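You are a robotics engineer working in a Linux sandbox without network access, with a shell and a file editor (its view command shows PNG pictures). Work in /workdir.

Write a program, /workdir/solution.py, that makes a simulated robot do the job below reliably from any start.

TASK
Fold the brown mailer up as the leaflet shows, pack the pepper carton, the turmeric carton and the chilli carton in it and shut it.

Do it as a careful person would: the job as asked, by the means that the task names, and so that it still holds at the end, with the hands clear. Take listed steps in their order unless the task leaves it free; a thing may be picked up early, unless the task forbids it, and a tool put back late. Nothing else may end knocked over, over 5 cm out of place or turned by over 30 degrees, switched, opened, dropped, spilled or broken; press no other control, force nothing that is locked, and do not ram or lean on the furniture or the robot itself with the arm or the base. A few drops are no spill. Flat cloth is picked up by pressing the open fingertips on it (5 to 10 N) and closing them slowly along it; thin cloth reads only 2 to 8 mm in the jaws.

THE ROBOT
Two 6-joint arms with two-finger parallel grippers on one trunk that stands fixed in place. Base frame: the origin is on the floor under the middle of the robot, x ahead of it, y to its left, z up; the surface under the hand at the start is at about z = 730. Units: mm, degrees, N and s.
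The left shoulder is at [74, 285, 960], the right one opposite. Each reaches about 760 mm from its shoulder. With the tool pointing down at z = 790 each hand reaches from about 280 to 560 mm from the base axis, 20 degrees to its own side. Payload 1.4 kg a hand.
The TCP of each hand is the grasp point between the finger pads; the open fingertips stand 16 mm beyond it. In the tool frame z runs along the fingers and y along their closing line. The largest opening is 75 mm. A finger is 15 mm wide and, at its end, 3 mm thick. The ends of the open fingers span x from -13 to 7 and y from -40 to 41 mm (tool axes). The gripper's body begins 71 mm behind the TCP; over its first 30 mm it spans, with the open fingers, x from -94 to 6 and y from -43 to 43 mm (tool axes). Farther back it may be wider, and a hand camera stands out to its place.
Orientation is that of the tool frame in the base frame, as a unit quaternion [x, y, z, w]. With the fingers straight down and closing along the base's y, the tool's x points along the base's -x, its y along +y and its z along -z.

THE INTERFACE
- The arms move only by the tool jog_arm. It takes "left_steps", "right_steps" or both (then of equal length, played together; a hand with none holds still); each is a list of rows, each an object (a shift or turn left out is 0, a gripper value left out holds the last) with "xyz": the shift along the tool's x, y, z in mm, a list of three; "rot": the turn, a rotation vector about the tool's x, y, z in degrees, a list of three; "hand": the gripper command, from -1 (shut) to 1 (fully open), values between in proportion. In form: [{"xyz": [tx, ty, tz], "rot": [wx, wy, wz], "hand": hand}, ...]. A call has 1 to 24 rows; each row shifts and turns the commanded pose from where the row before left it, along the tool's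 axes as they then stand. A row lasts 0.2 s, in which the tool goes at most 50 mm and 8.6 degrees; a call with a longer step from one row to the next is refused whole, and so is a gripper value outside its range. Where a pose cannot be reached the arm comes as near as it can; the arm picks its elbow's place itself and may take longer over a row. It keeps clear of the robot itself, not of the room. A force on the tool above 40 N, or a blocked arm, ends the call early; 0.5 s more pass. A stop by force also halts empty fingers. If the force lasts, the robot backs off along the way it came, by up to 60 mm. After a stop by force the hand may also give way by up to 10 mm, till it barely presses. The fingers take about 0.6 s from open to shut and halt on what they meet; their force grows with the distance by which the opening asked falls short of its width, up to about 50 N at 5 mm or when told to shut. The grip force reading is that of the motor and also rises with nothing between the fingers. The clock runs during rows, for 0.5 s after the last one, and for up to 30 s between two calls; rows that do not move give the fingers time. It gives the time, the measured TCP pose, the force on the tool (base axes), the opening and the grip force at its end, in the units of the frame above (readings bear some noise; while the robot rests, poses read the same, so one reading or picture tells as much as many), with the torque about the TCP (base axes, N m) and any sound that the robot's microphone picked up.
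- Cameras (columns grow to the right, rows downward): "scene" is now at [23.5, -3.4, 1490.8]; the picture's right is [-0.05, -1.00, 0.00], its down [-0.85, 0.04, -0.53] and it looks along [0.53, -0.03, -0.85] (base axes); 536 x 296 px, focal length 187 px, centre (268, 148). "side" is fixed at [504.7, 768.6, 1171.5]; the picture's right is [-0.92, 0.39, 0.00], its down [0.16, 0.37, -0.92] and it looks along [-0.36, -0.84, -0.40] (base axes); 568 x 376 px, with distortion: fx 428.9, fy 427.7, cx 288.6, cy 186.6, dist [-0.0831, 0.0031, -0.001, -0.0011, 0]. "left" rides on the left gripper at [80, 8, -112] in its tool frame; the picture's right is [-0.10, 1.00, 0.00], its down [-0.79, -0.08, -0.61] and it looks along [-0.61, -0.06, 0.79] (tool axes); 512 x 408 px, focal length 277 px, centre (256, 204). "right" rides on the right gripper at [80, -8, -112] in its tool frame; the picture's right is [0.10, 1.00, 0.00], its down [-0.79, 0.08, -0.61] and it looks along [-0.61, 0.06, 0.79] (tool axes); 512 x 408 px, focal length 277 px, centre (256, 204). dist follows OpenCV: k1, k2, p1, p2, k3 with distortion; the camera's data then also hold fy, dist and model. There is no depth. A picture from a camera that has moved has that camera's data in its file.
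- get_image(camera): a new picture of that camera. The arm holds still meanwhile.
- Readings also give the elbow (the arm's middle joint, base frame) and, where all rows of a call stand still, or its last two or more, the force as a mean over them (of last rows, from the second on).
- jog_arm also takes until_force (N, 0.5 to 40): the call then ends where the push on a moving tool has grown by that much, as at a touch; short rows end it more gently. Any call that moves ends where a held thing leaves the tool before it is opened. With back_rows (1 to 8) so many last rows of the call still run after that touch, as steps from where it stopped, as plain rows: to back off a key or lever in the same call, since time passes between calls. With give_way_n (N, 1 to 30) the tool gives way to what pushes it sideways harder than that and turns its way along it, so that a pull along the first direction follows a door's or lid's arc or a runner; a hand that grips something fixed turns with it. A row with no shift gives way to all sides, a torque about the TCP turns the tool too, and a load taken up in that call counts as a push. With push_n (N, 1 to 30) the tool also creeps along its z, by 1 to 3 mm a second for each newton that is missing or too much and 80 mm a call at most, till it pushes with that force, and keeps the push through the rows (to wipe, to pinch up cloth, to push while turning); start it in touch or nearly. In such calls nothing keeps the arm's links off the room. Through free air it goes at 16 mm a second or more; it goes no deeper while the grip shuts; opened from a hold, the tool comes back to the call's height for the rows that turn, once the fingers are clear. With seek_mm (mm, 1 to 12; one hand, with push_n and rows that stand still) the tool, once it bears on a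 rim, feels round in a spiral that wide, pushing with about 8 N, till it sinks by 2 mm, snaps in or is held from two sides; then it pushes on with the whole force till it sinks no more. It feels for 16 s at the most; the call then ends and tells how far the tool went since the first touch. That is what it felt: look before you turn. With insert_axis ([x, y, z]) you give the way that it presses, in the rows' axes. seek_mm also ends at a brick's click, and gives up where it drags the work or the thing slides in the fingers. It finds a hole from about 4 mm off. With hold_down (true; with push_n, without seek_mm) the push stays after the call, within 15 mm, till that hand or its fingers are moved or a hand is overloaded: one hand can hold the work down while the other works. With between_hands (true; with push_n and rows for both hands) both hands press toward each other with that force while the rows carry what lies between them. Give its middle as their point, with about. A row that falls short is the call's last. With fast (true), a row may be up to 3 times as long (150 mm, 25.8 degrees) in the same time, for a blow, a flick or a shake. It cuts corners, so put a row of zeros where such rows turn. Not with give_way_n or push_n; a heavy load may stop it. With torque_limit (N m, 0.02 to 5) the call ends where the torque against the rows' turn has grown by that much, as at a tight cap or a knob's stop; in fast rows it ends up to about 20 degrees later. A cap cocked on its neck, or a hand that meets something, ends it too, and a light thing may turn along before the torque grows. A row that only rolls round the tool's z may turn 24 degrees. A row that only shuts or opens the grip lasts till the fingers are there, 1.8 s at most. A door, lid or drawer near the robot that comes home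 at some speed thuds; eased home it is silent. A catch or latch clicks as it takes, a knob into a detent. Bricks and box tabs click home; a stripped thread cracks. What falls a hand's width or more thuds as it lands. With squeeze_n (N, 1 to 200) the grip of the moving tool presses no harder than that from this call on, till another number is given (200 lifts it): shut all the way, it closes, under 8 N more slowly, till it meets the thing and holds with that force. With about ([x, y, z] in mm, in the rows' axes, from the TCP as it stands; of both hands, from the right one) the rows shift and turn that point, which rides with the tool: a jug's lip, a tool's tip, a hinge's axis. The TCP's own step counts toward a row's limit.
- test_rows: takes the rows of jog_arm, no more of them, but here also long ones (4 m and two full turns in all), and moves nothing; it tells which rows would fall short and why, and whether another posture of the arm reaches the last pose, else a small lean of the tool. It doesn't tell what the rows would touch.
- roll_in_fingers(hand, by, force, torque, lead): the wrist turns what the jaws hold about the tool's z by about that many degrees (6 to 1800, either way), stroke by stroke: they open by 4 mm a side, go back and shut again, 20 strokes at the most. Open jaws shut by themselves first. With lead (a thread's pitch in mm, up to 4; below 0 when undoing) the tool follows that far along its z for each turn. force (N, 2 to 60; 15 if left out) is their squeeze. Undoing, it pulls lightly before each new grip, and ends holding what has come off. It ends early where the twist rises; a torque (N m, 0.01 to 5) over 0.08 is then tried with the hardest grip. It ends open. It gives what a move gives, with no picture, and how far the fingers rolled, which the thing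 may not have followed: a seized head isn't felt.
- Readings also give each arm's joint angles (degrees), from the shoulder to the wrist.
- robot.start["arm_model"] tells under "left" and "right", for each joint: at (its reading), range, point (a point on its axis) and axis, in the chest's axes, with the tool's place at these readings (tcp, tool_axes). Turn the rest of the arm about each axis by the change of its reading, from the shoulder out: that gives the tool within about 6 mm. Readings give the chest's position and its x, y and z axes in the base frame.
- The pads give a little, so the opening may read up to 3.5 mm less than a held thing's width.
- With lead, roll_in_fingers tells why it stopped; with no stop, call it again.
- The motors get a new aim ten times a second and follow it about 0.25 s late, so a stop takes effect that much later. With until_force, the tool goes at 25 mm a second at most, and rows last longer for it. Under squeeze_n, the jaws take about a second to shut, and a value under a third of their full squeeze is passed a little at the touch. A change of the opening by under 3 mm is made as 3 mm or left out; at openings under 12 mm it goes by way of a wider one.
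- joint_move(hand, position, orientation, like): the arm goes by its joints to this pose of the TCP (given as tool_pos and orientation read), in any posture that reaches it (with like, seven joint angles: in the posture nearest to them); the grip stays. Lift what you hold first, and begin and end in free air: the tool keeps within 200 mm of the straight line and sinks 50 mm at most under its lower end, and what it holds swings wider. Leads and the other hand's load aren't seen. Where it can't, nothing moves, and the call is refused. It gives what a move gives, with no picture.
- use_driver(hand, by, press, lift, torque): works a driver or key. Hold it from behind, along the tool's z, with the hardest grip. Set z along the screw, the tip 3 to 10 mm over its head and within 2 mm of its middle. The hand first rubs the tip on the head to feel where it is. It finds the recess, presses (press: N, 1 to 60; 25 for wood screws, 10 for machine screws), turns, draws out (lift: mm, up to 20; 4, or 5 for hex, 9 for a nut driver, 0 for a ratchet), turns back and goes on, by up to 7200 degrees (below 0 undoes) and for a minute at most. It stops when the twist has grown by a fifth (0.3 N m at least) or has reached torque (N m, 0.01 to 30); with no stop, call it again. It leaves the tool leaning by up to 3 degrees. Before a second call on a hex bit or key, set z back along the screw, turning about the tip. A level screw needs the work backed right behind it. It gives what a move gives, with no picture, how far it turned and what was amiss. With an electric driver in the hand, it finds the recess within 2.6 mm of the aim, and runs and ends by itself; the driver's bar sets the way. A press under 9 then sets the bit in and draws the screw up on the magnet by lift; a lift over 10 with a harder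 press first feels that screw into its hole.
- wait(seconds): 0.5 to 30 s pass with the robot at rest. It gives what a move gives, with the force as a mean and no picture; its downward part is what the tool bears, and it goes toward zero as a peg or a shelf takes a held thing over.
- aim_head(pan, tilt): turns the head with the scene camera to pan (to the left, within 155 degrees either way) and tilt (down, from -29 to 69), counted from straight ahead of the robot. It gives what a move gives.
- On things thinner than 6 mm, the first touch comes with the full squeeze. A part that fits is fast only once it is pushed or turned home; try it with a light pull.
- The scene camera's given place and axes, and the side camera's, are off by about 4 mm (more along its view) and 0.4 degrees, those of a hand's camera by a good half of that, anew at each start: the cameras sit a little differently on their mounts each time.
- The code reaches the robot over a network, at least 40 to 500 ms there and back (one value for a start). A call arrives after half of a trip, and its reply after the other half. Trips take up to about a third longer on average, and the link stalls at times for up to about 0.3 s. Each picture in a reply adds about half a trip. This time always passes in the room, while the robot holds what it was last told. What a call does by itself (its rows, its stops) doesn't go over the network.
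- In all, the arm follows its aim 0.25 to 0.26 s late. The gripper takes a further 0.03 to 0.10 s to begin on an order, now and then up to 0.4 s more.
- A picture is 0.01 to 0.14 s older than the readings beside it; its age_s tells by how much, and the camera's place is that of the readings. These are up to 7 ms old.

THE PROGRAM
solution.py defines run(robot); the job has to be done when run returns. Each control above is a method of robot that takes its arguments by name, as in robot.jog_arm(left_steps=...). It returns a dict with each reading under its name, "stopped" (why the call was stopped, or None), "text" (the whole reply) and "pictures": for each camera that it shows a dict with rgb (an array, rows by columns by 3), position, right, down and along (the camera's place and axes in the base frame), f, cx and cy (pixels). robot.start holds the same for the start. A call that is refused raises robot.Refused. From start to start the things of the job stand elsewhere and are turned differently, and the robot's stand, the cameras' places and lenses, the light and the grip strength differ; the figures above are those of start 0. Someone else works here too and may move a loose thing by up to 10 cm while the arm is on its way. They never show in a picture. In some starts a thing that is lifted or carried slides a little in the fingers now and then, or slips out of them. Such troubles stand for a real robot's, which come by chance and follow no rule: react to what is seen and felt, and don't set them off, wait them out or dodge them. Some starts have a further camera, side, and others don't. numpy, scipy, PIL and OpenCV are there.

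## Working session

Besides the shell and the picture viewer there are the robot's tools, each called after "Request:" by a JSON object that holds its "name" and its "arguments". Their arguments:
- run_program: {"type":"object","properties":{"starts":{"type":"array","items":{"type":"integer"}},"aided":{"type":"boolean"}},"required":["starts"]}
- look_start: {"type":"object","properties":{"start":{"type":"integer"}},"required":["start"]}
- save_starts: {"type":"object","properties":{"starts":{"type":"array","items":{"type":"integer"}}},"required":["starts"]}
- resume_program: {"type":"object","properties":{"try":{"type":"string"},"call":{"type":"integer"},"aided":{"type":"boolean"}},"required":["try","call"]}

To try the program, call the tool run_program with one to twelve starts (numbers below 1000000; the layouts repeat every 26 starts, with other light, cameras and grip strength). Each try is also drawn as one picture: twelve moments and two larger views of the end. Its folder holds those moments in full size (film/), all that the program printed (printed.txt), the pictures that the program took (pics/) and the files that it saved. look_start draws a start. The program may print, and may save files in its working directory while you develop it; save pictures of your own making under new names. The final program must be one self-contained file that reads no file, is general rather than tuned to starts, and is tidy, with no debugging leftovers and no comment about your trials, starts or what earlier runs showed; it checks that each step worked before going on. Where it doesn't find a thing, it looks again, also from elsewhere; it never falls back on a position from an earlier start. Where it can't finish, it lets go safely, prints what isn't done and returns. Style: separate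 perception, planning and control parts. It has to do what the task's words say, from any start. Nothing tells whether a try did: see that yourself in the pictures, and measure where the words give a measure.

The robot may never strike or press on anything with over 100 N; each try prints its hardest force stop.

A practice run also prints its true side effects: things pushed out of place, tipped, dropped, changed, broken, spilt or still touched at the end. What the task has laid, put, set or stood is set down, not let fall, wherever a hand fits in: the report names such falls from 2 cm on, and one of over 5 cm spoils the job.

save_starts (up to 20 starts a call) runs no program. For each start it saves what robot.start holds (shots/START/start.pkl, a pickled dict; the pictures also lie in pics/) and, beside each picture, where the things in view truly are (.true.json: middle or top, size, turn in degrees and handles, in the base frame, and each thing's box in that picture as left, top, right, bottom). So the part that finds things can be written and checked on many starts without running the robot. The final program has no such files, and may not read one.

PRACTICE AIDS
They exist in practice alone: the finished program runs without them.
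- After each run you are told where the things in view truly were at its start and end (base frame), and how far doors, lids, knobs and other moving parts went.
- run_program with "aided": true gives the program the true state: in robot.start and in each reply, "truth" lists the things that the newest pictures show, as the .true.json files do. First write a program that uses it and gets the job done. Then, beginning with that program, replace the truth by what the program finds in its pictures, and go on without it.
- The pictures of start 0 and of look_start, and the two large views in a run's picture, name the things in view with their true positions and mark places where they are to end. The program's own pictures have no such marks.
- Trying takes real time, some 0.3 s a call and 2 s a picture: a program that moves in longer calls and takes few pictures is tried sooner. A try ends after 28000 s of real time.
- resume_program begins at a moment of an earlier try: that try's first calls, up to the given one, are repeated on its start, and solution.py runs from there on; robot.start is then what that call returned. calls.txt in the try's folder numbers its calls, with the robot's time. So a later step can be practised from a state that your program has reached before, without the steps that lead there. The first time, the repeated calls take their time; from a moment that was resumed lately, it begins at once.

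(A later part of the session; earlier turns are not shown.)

```bash
cd /workdir; cat src/stage.py src/strokes.py
```

```text
def way_between(first, last, count):
    """Poses along a straight, evenly turning way over the board."""
    turn = wrap(heading(last) - heading(first))
    return [pose(rot(Z, turn * t) @ first[:3, :3], first[:3, 3] + (last - first)[:3, 3] * t) for t in np.linspace(0, 1, count)]


Pull = namedtuple('Pull', 'gap z opening longest cameras leans')


class Stager:
    """Picks places on the board, and how the hands stand there so that they keep clear of things and of the robot."""
    TIPS, NEAREST = 6, 290.0
    BEST_PLACE, CORNER, OVERHANG = np.array([382.0, 4.0]), np.array([70.0, -87.0, 0.0]), 16.0
    SLOTS = [(-42, -47), (9, 9), (48, 46)]
    LANES = np.array([(u, v, 0) for u in range(100, 201, 20) for v in range(110, 191, 20)]
                     + [(s * u, v, 0) for s in (-1, 1) for u in range(190, 271, 20) for v in range(-45, 26, 14)])
    LEANS = [lean for lean in product(range(-60, 61, 12), range(-60, 37, 6)) if np.hypot(*lean) < 66]
    UPRIGHT = [lean for lean in LEANS if np.hypot(*lean) < 33]
    RAKE = Pull(14, 6, 28, 999, (-90, 90), [(0, v) for v in range(-50, 51, 10)])
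    HOOKS = Pull(16, 6, 0, 75, (0, 180), LEANS), Pull(9, 9, 0, 75, (0, 180), LEANS)
    PRESSES = [Pull(-inside, 17, 0, 90, (90, -90, 45, 135, 0, 180), leans) for leans, inside in product((UPRIGHT, LEANS), (19, 12))]

    def __init__(self, arms, world):
        self.arms, self.world = arms, world

    def room(self, side, aim, things=np.zeros((0, 3))):
        """The least clearance of an arm at an aim, its joints' limits included."""
        arm = self.arms[side]
        q = arm.solve(replace(aim, force=np.zeros(3)))
        margin = arm.kin.margin(q)
        if margin < -10:
            return 1.5 * margin
        solids = arm.solids(q, aim.opening)
        beads, sizes = solids.beads()
        each = solids.distances(things).min(1, initial=99)
        each[:self.TIPS] += 5
        floor = (self.world.headroom(beads) - sizes)[solids.owner >= self.TIPS].min() + 4
        return min(1.5 * margin, floor, (TRUNK.distances(beads) - sizes).min() - 8, each.min())

    def gap(self, aims):
        """How far the arms are apart at these aims."""
        right, left = (self.arms[side].solids(self.arms[side].solve(aims[side]), aims[side].opening) for side in (RIGHT, LEFT))
        beads, sizes = left.beads()
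        return (right.distances(beads) - sizes).min()

    def best_place(self, insets):
        """Where the mailer faces the robot, with a corner of its flat front wall one of these ways inside the board's near edge."""
        spots = [(along, inset - BOARD[1] / 2, 0) for along in range(-400, 401) for inset in insets]
        spots = (apply(self.world.board, np.array(spots)) - apply(level(0, 0, -90, 0), self.CORNER))[:, :2]
        return level(*spots[np.argmin((spots - self.BEST_PLACE) ** 2 @ [3, 1])], -90, BOARD_Z + 1)

    def cramped(self):
        """Whether the board's near edge lies under the robot's platform, where no finger gets at it."""
        return self.best_place([0])[0, 3] < self.NEAREST

    def off_leaflet(self, frame, points):
        """A pose of the mailer, drawn back as far as these points of it need."""
        return pose(p=min(self.world.before_leaflet(points).min() - 8, 0) * self.world.board[:3, 1]) @ frame

    def edge_place(self):
        """Where a corner of the flat front wall overhangs the board: its near edge if that is free, else its far one."""
        if not self.cramped():
            return self.best_place([-self.OVERHANG])
        along = apply(inv(self.world.board), [*self.BEST_PLACE, 0])[0]
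        return self.world.board @ pose(rot(Z, 180), [along, BOARD[1] / 2 + self.CORNER[1] + 2, 1])

    def work_place(self):
        """Where the mailer faces the robot, with room behind it for its lid and for a hand."""
        if not self.cramped():
            return self.best_place(range(-25, 12, 3))
        best = level(*self.BEST_PLACE, -90, BOARD_Z + 1)
        behind = 236 if self.world.angles['back'] < 30 else 205 if self.world.angles['back'] < 70 else 165
        return self.off_leaflet(best, apply(best, behind * Y[None]))

    def taken_ground(self, goal):
        """Points on the board that the blank passes on its way to a goal, or the fingers as they slide under it there."""
        points = [self.world.card(frame) for frame in way_between(self.world.mailer, goal, 9)] + [apply(goal, self.LANES)]
        points.append(apply(self.work_place(), self.LANES[self.LANES[:, 1] < 100]))
        return cKDTree(np.concatenate(points)[:, :2])

    def in_the_way(self, goal):
        ground = self.taken_ground(goal)
        return [name for name, T in self.world.cartons.items() if ground.query(apply(T, CARTON_TOP)[:, :2])[0].min() < 14]

    def nearer_hand(self, name):
        return min(self.arms, key=lambda side: np.linalg.norm(self.arms[side].kin.base - self.world.cartons[name][:3, 3]))

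    def free_runs(self, name, spots):
        """What a carton lacks on its straight ways to these spots: room beside other things, and the board under it."""
        start = self.world.cartons[name][:2, 3]
        others = [apply(T, CARTON_TOP) for other, T in self.world.cartons.items() if other != name]
        things = cKDTree(np.concatenate([self.world.card()] + others)[:, :2])
        room = things.query(start + (spots - start)[:, None] * np.linspace(0.1, 1, 10)[:, None])[0]
        lacks = [42 - self.world.board_margin(spots), min(42, things.query(start)[0] - 4) - room.min(1)]
        return np.maximum(lacks, 0).sum(0), room[:, -1]

    def free_spot(self, side, name, ground=None):
        """A place on the board to which a carton can be drawn straight, and where the hand can take it however it lies."""
        spots = np.mgrid[200:720:10, -460:461:10].reshape(2, -1).T.astype(float)
        length, reach = (np.linalg.norm(spots - point[:2], axis=1) for point in (self.world.cartons[name][:, 3], self.arms[side].kin.base))
        lack, room = self.free_runs(name, spots)
        lack += np.maximum(30 - length, 0) + (np.maximum(60 - ground.query(spots)[0], 0) if ground else 0)
        ease = np.minimum(np.min([spots[:, 0] - 320, 515 - reach, room - 70], 0), 25)
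        return spots[np.argmax(ease * (0.3 if ground else 1) - 10 * lack - 0.06 * length)]

    def facing(self, side, point):
        """A frame on the board whose v points away from an arm's foot."""
        out = point[:2] - self.arms[side].kin.base[:2]
        return level(*point[:2], np.degrees(np.arctan2(out[1], out[0])) - 90, BOARD_Z)

    @staticmethod
    def hovering(aim):
        return aim.moved(25 * Z).backed(35).opened(60 - 30 * abs(aim.R[2, 1]))

    def fingertip(self, side, hand, spot, leans, things):
        """The room of a hand whose fingertips come down on a spot, and its aim, at the least of these leans that leaves enough."""
        best = -99, None
        for lean in sorted(leans, key=np.linalg.norm):
            aim = hand(*spot, lean=lean)
            if self.arms[side].margin(aim) > 3:
                room = min(self.room(side, at, things) for at in (aim, aim.moved(25 * Z), self.hovering(aim)))
                best = max(best, (min(room, 14) - 0.06 * np.linalg.norm(lean), aim), key=lambda option: option[0])
                if room > 12:
                    break
        return best

    def carton_pull(self, side, name, goal):
        """The first and last aims of a pull towards a goal, and where it leaves the carton.

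        Two fingertips rake it along from behind. Where they can't, one hooks it, or else presses on its top, for a short way."""
        carton, things = self.world.cartons[name], self.world.obstacles(but=name)
        whole = np.append(goal - carton[:2, 3], 0)
        pulls = [*product((self.RAKE, self.HOOKS[0], self.PRESSES[0]), [0]), *product(self.HOOKS, (0, 25, -25, 50, -50)), *product(self.PRESSES[1:], [0])]
        for (gap, z, opening, longest, cameras, leans), swerve in pulls:
            length, way = min(np.linalg.norm(whole), longest), rot(Z, swerve) @ unit(whole)
            frame, end = level(*carton[:2, 3], np.degrees(np.arctan2(way[1], way[0])) + 90, BOARD_Z), (carton[:3, 3] + length * way)[:2]
            if swerve and self.free_runs(name, end[None])[0] > 8:
                continue
            rim = apply(inv(frame) @ carton, CARTON_RIM)
            behind = rim[np.abs(rim[:, 0]) < 12 + opening / 2, 1].max() + gap if gap > 0 else rim[np.abs(rim[:, 0]) < 3, 1].min() - gap
            for camera in cameras:
                hand = Hand(frame, side, camera=camera, tip=LOWEST, opening=opening)
                room, first = self.fingertip(side, hand, (0, behind, z), leans, things)
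                if room > 1:
                    room, last = self.fingertip(side, hand, (0, min(behind, 22) - length, z), leans, things)
                if room > 1:
                    return *(replace(aim, force=-15 * (gap < 0) * Z) for aim in (first, last)), end
        raise Trouble(f'the {name} carton is out of reach')

    def carton_hold(self, side, frame, lean, opening):
        return Hand(frame, side, lean=(0, -lean), camera=-90, opening=opening)(0, -3, -3.5)

    def carton_grip(self, side, name):
        """How far the hand leans, and its aim, to take a carton across its width; None where there is no room for it."""
        things, options = self.world.obstacles(but=name), []
        for lean in (22, 27, 32, 37):
            for half in (0, 180):
                aim = self.carton_hold(side, self.world.cartons[name] @ pose(rot(Z, half)), lean, 66)
                room = min(self.room(side, aim.moved(z * Z), things) for z in (0, 45))
                options.append((min(room, 12) - 0.1 * abs(lean - 34), lean, aim))
        room, *grip = max(options, key=lambda option: option[0])
        return grip if room > 4 else None

    def held_carton(self, lean):
        """A gripped carton as a solid in the tool's frame."""
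        return inv(self.carton_hold(RIGHT, np.eye(4), lean, 0).pose()), CARTON / 2, 2.0

    def carton_place(self, side, lean, nudge=0.0):
        """Aims over the first free slot, down in it and at its end.

        The carton is tilted as far as it takes to keep the hand off the side walls and the lid."""
        down, home = max(self.SLOTS, key=lambda slot: min([abs(slot[1] - T[0, 3]) for T in self.world.packed.values()] + [30]))

        def hold(u, lift):
            roll, pitch = np.clip((abs(u) - 32) * 0.75, 0, 14), max(32 - lean, 0)
            frame = self.world.mailer @ pose(rot(Y, -np.sign(u) * roll) @ rot(X, pitch), [u, 6, 9.5 + lift + roll / 3 + pitch / 2])
            return self.carton_hold(side, frame, lean, 30)

        return hold(down + nudge, 72), hold(down + nudge, 1.5), hold(home, 0)

    def carton_shove(self, side):
        """The way of the shut fingers that push the second carton up to the first, to make room for the third."""
        shut = lambda u, z: self.carton_hold(side, self.world.mailer @ pose(p=[u, 10, z]), 32, 0)
        return [shut(43, 34), shut(43, 15), shut(16, 15), shut(16, 15), shut(23, 16)]

    def drag(self, goal):
        """The way of the blank in one stroke towards a goal, and of the two fingertips that press on it."""
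        first, turn = self.world.mailer, wrap(heading(goal) - heading(self.world.mailer))
        pivot = pose(p=[0, 60, 0])
        strokes = int(np.ceil(abs(turn) / 50 + 1e-6))
        frames = [F @ inv(pivot) for F in way_between(first @ pivot, goal @ pivot, 6 * strokes + 1)[:7]]
        frames = [first] + [self.off_leaflet(F, self.world.card(F)) for F in frames[1:]]
        across = frames[3][1, :3]
        ring = 12 * np.array([(np.cos(a), np.sin(a), 0) for a in np.arange(8) * np.pi / 4])
        things, options = [self.world.obstacles(frame=frames[k]) for k in (0, -1)], []
        for v, half, left, camera in product((0, 30, 60, 100, 140), (110, 90, 70), (0, 25, 50), (-70, -40)):
            spots = {s: v * Y + (left - s * half) * across for s in self.arms}
            if any((panel_at(spot + ring) < 0).any() for spot in spots.values()):
                continue
            ways = {s: [Hand(level(*apply(F, spot)[:2], -90, BOARD_Z + 1), s, (7, -6), camera, LOWEST)(0, 0, 1) for F in frames]
                    for s, spot in spots.items()}
            ends = [{s: way[k] for s, way in ways.items()} for k in (0, -1)]
            room = [min(self.room(s, aim, near), self.world.board_margin(aim.point) - 14) for end, near in zip(ends, things) for s, aim in end.items()]
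            room += [self.gap(end) - 18 for end in ends]
            options.append((min(*room, 12) + 0.06 * half - 0.01 * (v + left) - 0.002 * camera, ways))
        return frames[-1], max(options, key=lambda option: option[0])[1]

    def viewpoint(self, side, frame, spot, lean, camera, distance):
        """An aim at which a spot of a frame lies in the clear upper part of a hand's picture."""
        return Hand(frame, side, lean, camera, np.array([80, -8, -112]) + distance * unit([-0.36, 0.03, 0.93]), 75)(*spot)

    def aside(self, side):
        """A hand out of the head's view of the board."""
        return Hand(level(300, 0, -90, BOARD_Z), side, lean=(10, -10), opening=75)(430, -20, 240)

    def at_rest(self, side):
        """A hand beside the mailer, out of the other's way."""
        x, y = self.world.mailer[:2, 3]
        return Hand(level(max(x, 345), y, -90, BOARD_Z), side, lean=(20, -10), camera=-60, opening=75)(190, -30, 130)


@dataclass
class Key:
    """An aim of the working hand, and the crease angles to expect when it is there."""
    aim: Aim
    angles: dict = field(default_factory=dict)


def polar(hand, hinge, out):
    """Aims about a level crease: radius, fold angle and the push that the crease needs."""
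    hinge, out = np.array([*hinge, 0.0]), np.array([*out, 0.0])

    def at(radius, angle, push=0.0, **style):
        c, s = np.cos(np.radians(angle)), np.sin(np.radians(angle))
        return hand(*(hinge + radius * (c * out + s * Z)), force=push * (c * Z - s * out), **style)
    return at


class Strokes:
    """The ways of the fingers for each fold, laid out on the mailer as it was last seen.

    Card springs back to a little over half of its fold, so each crease is folded almost flat to leave it square."""
    CLAMP_Z = 20.0

    def __init__(self, world):
        self.world = world

    def faces_away(self):
        return self.world.mailer[1, 0] > 0

    def hand(self, side, **style):
        """A hand on its own side of the mailer, whichever way that faces."""
        return Hand(self.world.mailer * [-1 if self.faces_away() else 1, 1, 1, 1], side, **style)

    def press(self, side, u, v, lean, camera):
        return self.hand(side, lean=lean, camera=camera, tip=LOWEST)(u, v, 1, force=(0, 0, -15))

    def flap_press(self, side):
        """Both fingertips, wide apart, on a side flap: they keep the blank from turning."""
        return self.hand(side, lean=(40, 0), camera=0, tip=(7, 0, 16), opening=54)(160, 0, 1, force=(0, 0, -22))

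    def wall_grip(self, side, u, lean, frame=None):
        """The front wall between the fingers."""
        return Hand(self.world.mailer if frame is None else frame, side, (lean, 0), 0, (0, 0, 0))(u, -46, 37)

    def tipped(self, aim, side, angle):
        """An aim that rides with the mailer as this is tipped over its bottom edge on one side."""
        T = turn_about(apply(self.world.mailer, [side * 85, 0, 0]), self.world.mailer[:3, 1], side * angle)
        return replace(aim, point=apply(T, aim.point) + 2 * Z, R=T[:3, :3] @ aim.R, force=np.zeros(3))

    def front_wall(self):
        """Under the corner that overhangs the board; up and over; and back."""
        lean, outside = ((20, -5), -107) if self.faces_away() else ((5, -16), -113)
        hand = self.hand(RIGHT, lean=lean, camera=0, tip=(2, 0, 16))
        at = polar(hand, (70, -46), (0, -1))
        fold = lambda *angles: [Key(at(39, angle), {'front': angle}) for angle in angles]
        return ([Key(hand(70, outside - 1, 18)), Key(hand(70, outside + 1, -9)), Key(hand(70, -87, -8))] + fold(10, 32, 55),
                fold(75, 95, 115, 135, 148, 158), fold(140, 115, 90) + [Key(at(45, 60), {'front': 88})])

    def behind_back(self, radius, angle, push, lean, back, lid=0):
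        at = polar(self.hand(RIGHT, camera=-90, tip=(4, 0, 16)), (52, 46), (0, 1))
        return Key(at(radius, angle, push, lean=lean), {'back': back, 'lid': lid})

    def under_lid(self, u, v, z, lean=(54, -4), back=0, lid=0, wing=0):
        return Key(self.hand(RIGHT, lean=lean, camera=-90, tip=(4, 0, 16))(u, v, z), {'back': back, 'lid': lid, 'wingR': wing})

    def lid_lift(self):
        """From under the wing up to past square, back, and out to the right."""
        under, behind = self.under_lid, self.behind_back
        return [under(66, 149, 4.5, (54, -4), 10, 4, 40), under(54, 143, 26, (54, -2), 25, 8, 44), under(52, 128, 56, (53, 2), 38, 12, 40),
                under(52, 104, 76, (52, 6), 52, 16, 28), *self.back_rise(), behind(74, 114, 2.5, (36, 8), 110, 6), behind(76, 85, 0, (46, 12), 80),
                behind(78, 62, 0, (50, 10), 62), under(52, 114, 42, (52, 6), 53, 0, 23), under(150, 136, 40, (52, 2), 53, 0, 23)]

    def back_rise(self):
        behind = self.behind_back
        return [behind(78, 66, 2, (50, 10), 62, 12), behind(76, 85, 2.2, (46, 12), 80, 14), behind(75, 105, 2.5, (40, 10), 100, 10)]

    def back_wall(self):
        """In behind the back wall and up; over until the lid lies on the base; and away."""
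        under, behind, back = self.under_lid, self.behind_back, self.world.angles['back']
        way_in = [under(150, 136, 40, (52, 2), back, 0, 23), behind(78, min(back - 20, 50), 0, (52, 6), back)]
        over = [behind(56, 141, 4, (20, 3), 140, 6), behind(45, 151, 6, (14, 0), 150), behind(44, 155, 7, (12, 0), 154, -5)]
        away = [behind(48, 140, 0, (24, 5), 135), behind(46, 110, 0, (42, 10), 108), behind(44, 85, 0, (48, 14), 88), behind(44, 60, 0, (48, 14), 88),
                under(135, 78, 45, (48, 14), 88, 0, 18)]
        return way_in + self.back_rise() + [behind(72, 125, 3, (30, 6), 120, 8)], over, away

    def ear(self, side, wall):
        """A fingertip's way round an ear's crease, and away. The back wall gives, the less the lower its ear is pressed."""
        rest, ear, keys = self.world.angles[wall], wall[0] + 'ear', []
        if wall == 'front':
            table = [(-45, rest, (34, -73), (28, -3), 0), (0, rest, (36, -73), (32, -3), 0), (45, rest, (38, -73), (38, 0), 0),
                     (90, rest, (40, -73), (38, 0), 0), (130, rest, (41, -73), (34, 0), -10), (168, rest, (39, -73), (32, 0), -20)]
        else:
            start = min(self.world.angles[ear + SUFFIX[side]] - 28, -45)
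            table = [(start, rest, (29, 61), (42, 8), -90), (0, rest + 2, (30, 61), (44, 4), -90), (45, 87, (34, 64), (54, -10), -100),
                     (90, 85, (34, 65), (56, -22), -111), (125, 80, (34, 60), (53, -35), -123), (166, 74, (34, 58), (51, -41), -128)]
        for angle, tilt, (radius, v), lean, camera in table:
            frame = panel_frames({wall: tilt, ear + 'R': angle})[ear + 'R']
            aim = self.hand(side, lean=lean, camera=camera)(*apply(frame, [83 + radius, v, -4]), force=frame[:3, 2] * max(angle, 0) / 70)
            keys.append(Key(aim, {ear + SUFFIX[side]: max(angle, 0)}))
        return keys, [keys[4], Key(keys[4].aim.backed(60), {ear + SUFFIX[side]: 90, **({'back': 80} if wall == 'back' else {})})]

    def side_wall(self, side):
        """The inner finger's way under a side flap, up and over; then both fingers close on the double wall."""
        hand, S = self.hand(side, camera=-90, lean=(45, -10)), SUFFIX[side]

        def key(outer, over, lean, opening=0.0):
            frame = panel_frames({'outerR': outer, 'topR': over / 2, 'innerR': over / 2})['innerR']
            aim = hand(*apply(frame, [178, -6, -2]), force=frame[:3, 2] * min(over, 80) / 35, lean=lean, opening=opening, tip=(0, opening / 2 + 1, 16))
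            return Key(aim, {'outer' + S: outer, 'top' + S: over / 2, 'inner' + S: over / 2})

        under = [hand(228, -10, 24), hand(214, -10, 7), hand(180, -8, 7)]
        roll = [key(8, 6, (45, -10)), key(22, 20, (45, -14)), key(45, 41, (42, -20)), key(68, 60, (34, -26), 20), key(85, 80, (24, -28), 50),
                key(86, 110, (20, -28), 50)]
        shut = [Key(hand(79, -6, 27, lean=(10, -28), opening=26)), Key(self.wall_clamp(side, 0, 24), {'outer' + S: 90, 'top' + S: 88, 'inner' + S: 92})]
        return under, roll, shut

    def over_wall(self, side):
        """The inner finger's way onto a side wall that has sprung half open."""
        hand = self.hand(side, camera=-90, lean=(34, -28), opening=50, tip=(0, 26, 16))
        return [Key(hand(u, -6, z)) for u, z in ((98, 80), (92, 58), (55, 56))]

    def wall_clamp(self, side, tilt, opening=0, force=(0, 0, 0)):
        """A side wall between the fingers, which are tilted inwards: the outer one lies on its top, the inner one presses its foot."""
        slant = np.radians(tilt)
        beyond = (52 - self.CLAMP_Z) * np.tan(slant)
        u = 88 + beyond - max(opening, 8 + beyond) / 2 / np.cos(slant)
        return self.hand(side, camera=-90, lean=(-tilt, -28))(u, -6, self.CLAMP_Z, opening=opening, force=force)

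    def row_finger(self, side, u, z, opening=44, push=0, lean=0):
        """The inner finger's pad, with a side wall between the open fingers."""
        return self.hand(side, camera=-90, lean=(lean, -32), opening=opening, tip=(0, opening / 2, 16))(u, 1, z, force=(push, 0, 0))

    def row_squeeze(self, side, z):
        """The inner finger pushes the cartons off a side wall till the outer one meets it, and lets go. The right wing needs more room."""
        opening = 21 + 3 * side
        away = self.row_finger(side, 91 - opening, z + 13, 36)
        return self.row_finger(side, 85.5 - opening, z, opening, -4, 3), [self.row_finger(side, 89 - opening, z, 36), away, away.backed(65)]

    def lid_frame(self, slope, back=None):
        """The frame of the lid's crease: u along it, z along the lid and v out of its outer face."""
        back = np.radians(self.world.angles['back'] if back is None else back)
        return self.world.mailer @ pose(rot(X, slope - 90), [0, 46 + 52 * np.cos(back), 52 * np.sin(back)])

    def lid_hand(self, side, slope):
        return Hand(self.lid_frame(slope), side, lean=(70, 0), camera=0)

    def lid_grip(self, side, slope, opening=0.0):
        """The lid between the fingers, from its side."""
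        return self.lid_hand(side, slope)(59, 0, 29, opening=opening)

    def lid_prop(self, side, upright):
        """A fingertip's way in under the tuck of a lid that leans over the mailer, and up with it."""
        tuck, slope = np.radians(self.world.angles['tuck']), self.world.lid_slope()
        along, inward = np.array([0, -np.sin(tuck), np.cos(tuck)]), -np.array([0, np.cos(tuck), np.sin(tuck)])

        def key(slope, gap):
            spot = apply(self.lid_frame(slope), 90 * Z + 32 * along + gap * inward)
            aim = Hand(pose(self.world.mailer[:3, :3], spot), side, (74, -4), -90)(52, 0, 0)
            return Key(aim, {'lid': slope - self.world.angles['back']})

        return [key(slope, 24)] + [key(step, 9) for step in np.linspace(slope, min(slope, upright), 5)]

    def lid_release(self, side, slope):
        """The front finger gives way to the wing as it springs back, and the hand draws off sideways."""
        hand = self.lid_hand(side, slope)
        wide, out = hand(59, 2, 29, tip=(0, -28, 16), opening=56), hand.frame[:3, 1]
        return [hand(59, 0, 29), wide, wide.backed(45).moved(4 * out), wide.backed(75).moved(8 * out)]

    def wing(self, side, slope):
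        """The back finger's way round a wing's crease; it ends with the wing squeezed flat onto the lid."""
        hand, wing = self.lid_hand(side, slope), 'wing' + SUFFIX[side]

        def key(angle, radius, opening):
            c, s = np.cos(np.radians(angle)), np.sin(np.radians(angle))
            push = max(angle, 0) / 55 * (opening > 30)
            return Key(hand(77 + radius * c + 2 * s, 2 * c - radius * s, 44 - max(angle - 90, 0) / 7, force=(-push * s, -push * c, 0),
                            tip=(0, opening / 2 + 1, 16), opening=opening), {wing: max(angle, 0)})

        return [key(-40, 32, 50), key(0, 32, 50), key(45, 32, 52), key(90, 32, 56), key(125, 31, 52), key(150, 27, 34), key(165, 22, 16),
                Key(self.lid_grip(side, slope), {wing: 172})]

    def tuck(self, side, slope, tuck, opening, lean=0, push=0.0):
        """The front finger on the tuck's outer face, with the other finger behind the lid."""
        lid, c, s = self.lid_frame(slope), np.cos(np.radians(tuck)), np.sin(np.radians(tuck))
        point = apply(lid, [0, 2 * c - 33 * s, 90 + 33 * c + 2 * s])
        hand = Hand(pose(self.world.mailer[:3, :3] @ rot(X, lean), point), side, (25, 0), 0, (7, opening / 2 + 1, 16), opening)
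        return Key(replace(hand(12, 0, 0), force=-push * lid[:3, :3] @ [0, c, s]), {'lid': slope - self.world.angles['back'], 'tuck': max(tuck, 0)})

    def lid_top(self, side, slope, opening, lean, force):
        """The back finger on the lid's outer face."""
        frame = pose(self.world.mailer[:3, :3] @ rot(X, lean), apply(self.lid_frame(slope), [0, 1.5, 58]))
        aim = Hand(frame, side, (25, 0), 0, (7, -opening / 2 - 1, 16), opening)(12, 0, 0)
        return Key(replace(aim, force=-force * Z), {'lid': slope - self.world.angles['back'], 'tuck': 92})
```

```bash
cd /workdir; grep -n "" runs/055_start118/trace.txt | awk -F: '{print}' | grep -n "#26[0-9]\|#27[0-9]\|#28[0-9]\|#29[0-9]\|#30[0-9]" | head -3; tail -5 runs/055_start118/printed.txt | cut -c1-250; wc -l runs/055_start118/trace.txt
```

```text
258:258:#260 482s action2/close_row M376,-29,-86 |r [82  1 12] F[-1 -0  2] w44 |l [81  1 12] F[-1 -2  2] w44
259:259:#261 484s action2/close_row M374,-30,-82 |r [50  1 13] F[ 6 -3  1] w24 |l [52  1 14] F[ 6 -1  1] w19
260:260:#262 486s action2/close_row M374,-29,-82 wingR=18 |r [ 72 -33  79] F[-1  2 -1] w36 |l [ 80 -34  77] F[ 2 -1  0] w36
While shutting the lid: stopped in row 9 (left hand): the held thing left the tool; the commanded pose is now the measured one.
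#322 596s shutting the lid
While shutting the lid: the right hand does not reach [401. -78. 806.].
{'fearL': 89, 'front': 90, 'innerL': 90, 'bearL': 89, 'topL': 89, 'wingL': 92, 'outerL': 90, 'fearR': 89, 'back': 90, 'lid': 30, 'tuck': 81, 'wingR': 103, 'outerR': 90, 'topR': 90, 'innerR': 89, 'bearR': 89}
ALL DONE 654.9
346 runs/055_start118/trace.txt
```

```bash
cd /workdir; sed -n 261,346p runs/055_start118/trace.txt | cut -c1-230
```

```text
#263 488s go_to_view/reach M374,-29,-82
#265 488s look43 rl 0.86 0.2s dM[ 4.2 -0.3 -0.4] tuck=0:+7 wingR=18:-6 topR=90:-5
#265 488s cartons pepper ~1 at[378.  13.] d[2.4 0.  2. ] BOX[-41.    9.8  -1.  750. ] turmeric ~1 at[373. -28.] d[ 3.2 -6.2  2. ] BOX[ -1.1  -0.9  -1.  750. ] chilli ~1 at[389. -66.] d[ 4.6 -2.7  2. ] BOX[ 38.7   9.7  -1.  750. ]
#265 488s == shutting the lid
#266 494s pinch_wall/reach M374,-29,-82
#267 498s hold_wall/pinch_wall M374,-29,-82 |l [ 48 -47  37] F[ 1 -0  0] w1
#268 498s hold_wall/pinch_wall M369,-25,-89 |l [ 59 -43  37] F[ 2 -3  1] w1
#269 500s square_up/hold_wall M369,-25,-89 |l [ 49 -47  36] F[ 0 -2 10] w1
#270 501s go_to_view/reach M369,-25,-89
#272 503s go_to_view/reach M369,-25,-89
#273 503s look44 rr 0.83 0.2s dM[ 5.5  0.6 -1.2] wingR=18:-4 topR=90:-5
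#274 506s withdraw/shift M369,-25,-89 |l [ 78 -46  77] F[-2  3 -0] w40
#275 508s go_to_view/reach M369,-25,-89
#277 508s look45 rl 0.87 0.8s dM[ 4.9 -0.1 -0.8] front?=90:+0 tuck=0:+7 topR=90:-6
#278 514s take_lid/reach M369,-25,-89
#279 518s fold_wings/take_lid M366,-25,-90 lid=-7 |l [58 48 81] F[-0 -0  1] w1
#280 519s fold_wings/tilt_lid M366,-24,-90 tilt1 lid=3 |l [57 40 81] F[2 2 4] w1
#281 520s go_to_view/reach M366,-24,-90 tilt1
#283 523s go_to_view/reach M366,-24,-90 tilt1
#284 523s look46 rr 0.85 0.4s dM[ 5.4  0.6 -0.3] lid=3:-0 tuck=0:+6
#285 526s fold_wing/reach M366,-24,-90 tilt1
#286 529s fold_wings/fold_wing M366,-24,-90 tilt1 wingR=89 |r [79 14 94] F[ 1 -0 -1] w57
#287 532s fold_wings/fold_wing M367,-24,-90 wingR=172 |r [57 15 84] F[ 1 -2  5] w4
#288 534s fold_wings/release_lid M368,-21,-92 |l [129  24 104] F[-1 -1 -2] w56
#289 535s fold_wings/tilt_lid M370,-21,-92 tilt1 |r [57 40 85] F[ 0 -4  3] w4
#290 539s go_to_view/reach M371,-20,-93
#292 542s go_to_view/reach M371,-20,-93
#293 542s look47 ll 0.87 0.7s dM[ 5.1  1.1 -0.1] lid=3:-0 tuck=0:+6 wingR=172:-0 topR=90:-6
#294 546s fold_wing/reach M372,-20,-93
#295 549s fold_wings/fold_wing M371,-21,-92 wingL=93 |l [78 13 93] F[ 2  2 -1] w56
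#296 552s fold_wings/fold_wing M374,-21,-92 wingL=172 |l [55 15 83] F[1 1 4] w4
#297 555s fold_wings/release_lid M374,-21,-92 wingL=92 |l [128  24 103] F[-0 -0 -1] w56
#298 556s fold_wings/tilt_lid M375,-21,-93 tilt1 back=91 lid=25 |r [57 28 81] F[0 0 2] w4
#299 559s go_to_view/reach M375,-21,-93 tilt1
#301 562s go_to_view/reach M375,-21,-93 tilt1
#302 562s look48 ll 0.85 0.9s dM[ 5.1  0.7 -0.4] wingL=92:-1 lid=26:-0 topR=90:-6
#303 565s fold_tuck/reach M375,-21,-93 tilt1
#304 568s shut_lid/fold_tuck M376,-22,-92 lid=27 tuck=117 |l [ 13 -13 107] F[ 3 -6  3] w44
#305 569s shut_lid/fold_tuck M379,-22,-93 |l [ 12 -17 106] F[-2  3  2] w34
#306 571s shut_lid/fold_tuck M379,-22,-94 tuck=120 |l [ 11 -13 105] F[-1  2  1] w31
#307 572s shut_lid/fold_tuck M379,-22,-93 tuck=127 |l [ 11 -10 105] F[-1  3  1] w26
#308 573s shut_lid/fold_tuck M377,-22,-93 tuck=136 |l [ 11  -8 105] F[-2  4  0] w22
#309 575s shut_lid/fold_tuck M376,-22,-93 tuck=143 |l [ 11  -6 106] F[-1  4 -0] w18
#310 576s shut_lid/fold_tuck M374,-21,-92 |l [ 11  -6 107] F[-1  5  0] w18
#311 578s fold_tuck/release_lid M368,-22,-93 wingR=162 |r [130   3  91] F[-1 -1 -2] w56
#312 581s fold_tuck/reach M367,-22,-93
#313 584s action2/shut_lid M378,-27,-91 lid=66 |l [ -2 -19  74] F[0 0 1] w18
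#313 584s TROUBLE stopped in row 9 (left hand): the held thing left the tool; the commanded pose is now the measured one
#314 586s withdraw/shift M362,-10,-91 lid=38 tuck=88 wingR=103 |l [ 19 -45 110] F[-1  3 -0] w45
#315 588s clear_hands/shift M362,-10,-91 |r [213 -19 198] F[-1 -0 -1] w75
#316 589s clear_hands/shift M362,-10,-91 lid=35 tuck=81 |l [ 47 -46 198] F[-0  1 -2] w45
#317 592s go_to_view/reach M362,-10,-91
#319 592s look49 rl 0.91 1.2s dM[ 4.7  0.3 -0.3] lid=35:-1 tuck=81:-1 wingR=103:-4 topR=90:-6
#320 596s go_to_view/reach M362,-10,-91
#322 596s look50 rl 0.89 0.2s dM[ 4.3 -0.3 -0.2] topL=89:-4 topR=90:-7
#322 596s == shutting the lid
#323 601s fold_wings/reach M362,-10,-91
#324 604s shut_lid/fold_wings M365,-20,-91 lid=31 tuck=78 |l [ 53 -31 109] F[-2 -1 -2] w0
#325 605s go_to_view/reach M365,-20,-91
#327 607s go_to_view/reach M365,-20,-91
#328 607s look51 rr 0.91 0.6s dM[ 4.3 -0.2  0.3] topL=89:-4 lid=31:-1 topR=90:-7
#329 610s fold_wing/reach M365,-20,-91
#330 614s fold_wings/fold_wing M365,-20,-91 |r [76 -7 75] F[0 0 2] w57
#331 616s fold_wings/fold_wing M382,-4,-91 tilt3 lid=37 tuck=64 wingR=172 |r [55 10 70] F[ 1 -2  6] w2
#332 618s withdraw/shift M383,-4,-91 tilt3 |l [140 -35 131] F[ 1  1 -1] w0
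#333 619s fold_wings/tilt_lid M381,-5,-90 tilt7 |r [53 35 89] F[-2  0  2] w2
#334 622s go_to_view/reach M382,-5,-90 tilt6
#336 624s go_to_view/reach M382,-5,-90 tilt6
#337 624s look52 ll 0.63 2.2s dM[ 8.7  3.3 -0.8] topL=89:-4 wingL=92:+17 lid=37:+38 tuck=64:-95 wingR=172:-0~9 topR=90:-7
#338 629s fold_tuck/reach M382,-7,-90 tilt6 tuck=121
#339 632s shut_lid/fold_tuck M401,-15,-100 tilt16 lid=50 tuck=135 |l [ 12 -41  40] F[  0 -10   1] w43
#340 633s shut_lid/fold_tuck M399,-15,-99 tilt15 |l [ 11 -39  39] F[-2 -0 -0] w34
#341 634s shut_lid/fold_tuck M399,-15,-98 tilt14 lid=48 |l [ 11 -34  38] F[-3  2 -0] w30
#342 636s shut_lid/fold_tuck M398,-15,-98 tilt13 tuck=129 |l [ 11 -32  38] F[ 0 -1 -1] w26
#343 637s shut_lid/fold_tuck M398,-15,-98 tilt13 tuck=127 |l [ 11 -31  39] F[-2  2 -0] w22
#344 638s shut_lid/fold_tuck M398,-15,-98 tilt12 lid=45 tuck=124 |l [ 11 -31  39] F[-2  2 -0] w18
#345 639s shut_lid/fold_tuck M397,-14,-97 tilt10 lid=43 tuck=120 |l [ 14 -38  37] F[-2  2  0] w18
#345 639s TROUBLE the right hand does not reach [401. -78. 806.]
#346 641s withdraw/shift M397,-14,-97 tilt8 lid=41 tuck=112 |l [ 35 -44  80] F[-1 -0 -2] w45
#347 643s withdraw/shift M412,-18,-102 lid=34 tuck=99 wingR=103 |r [120  10  92] F[-1 -1 -1] w45
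#348 644s clear_hands/shift M412,-18,-102 |r [153   9 197] F[-0 -0 -1] w45
#349 646s clear_hands/shift M415,-17,-104 lid=30 tuck=81 |l [ 68 -37 197] F[-1 -1 -3] w46
#350 650s go_to_view/reach M415,-17,-104
#352 650s look53 rl 0.73 2.8s dM[ 4.8  1.2 -0.7] front?=90:+0 topL=89:-4 wingL=92:+17 lid=30:+59 tuck=81:+3 wingR=103:-117 topR=90:-7
#353 655s go_to_view/reach M415,-17,-104
#355 655s look54 rl 0.71 1.3s dM[ 5.   1.2 -0.5] topL=89:-4 wingL=92:+17 lid=30:+58 tuck=81:+4 wingR=103:-119 topR=90:-7
```

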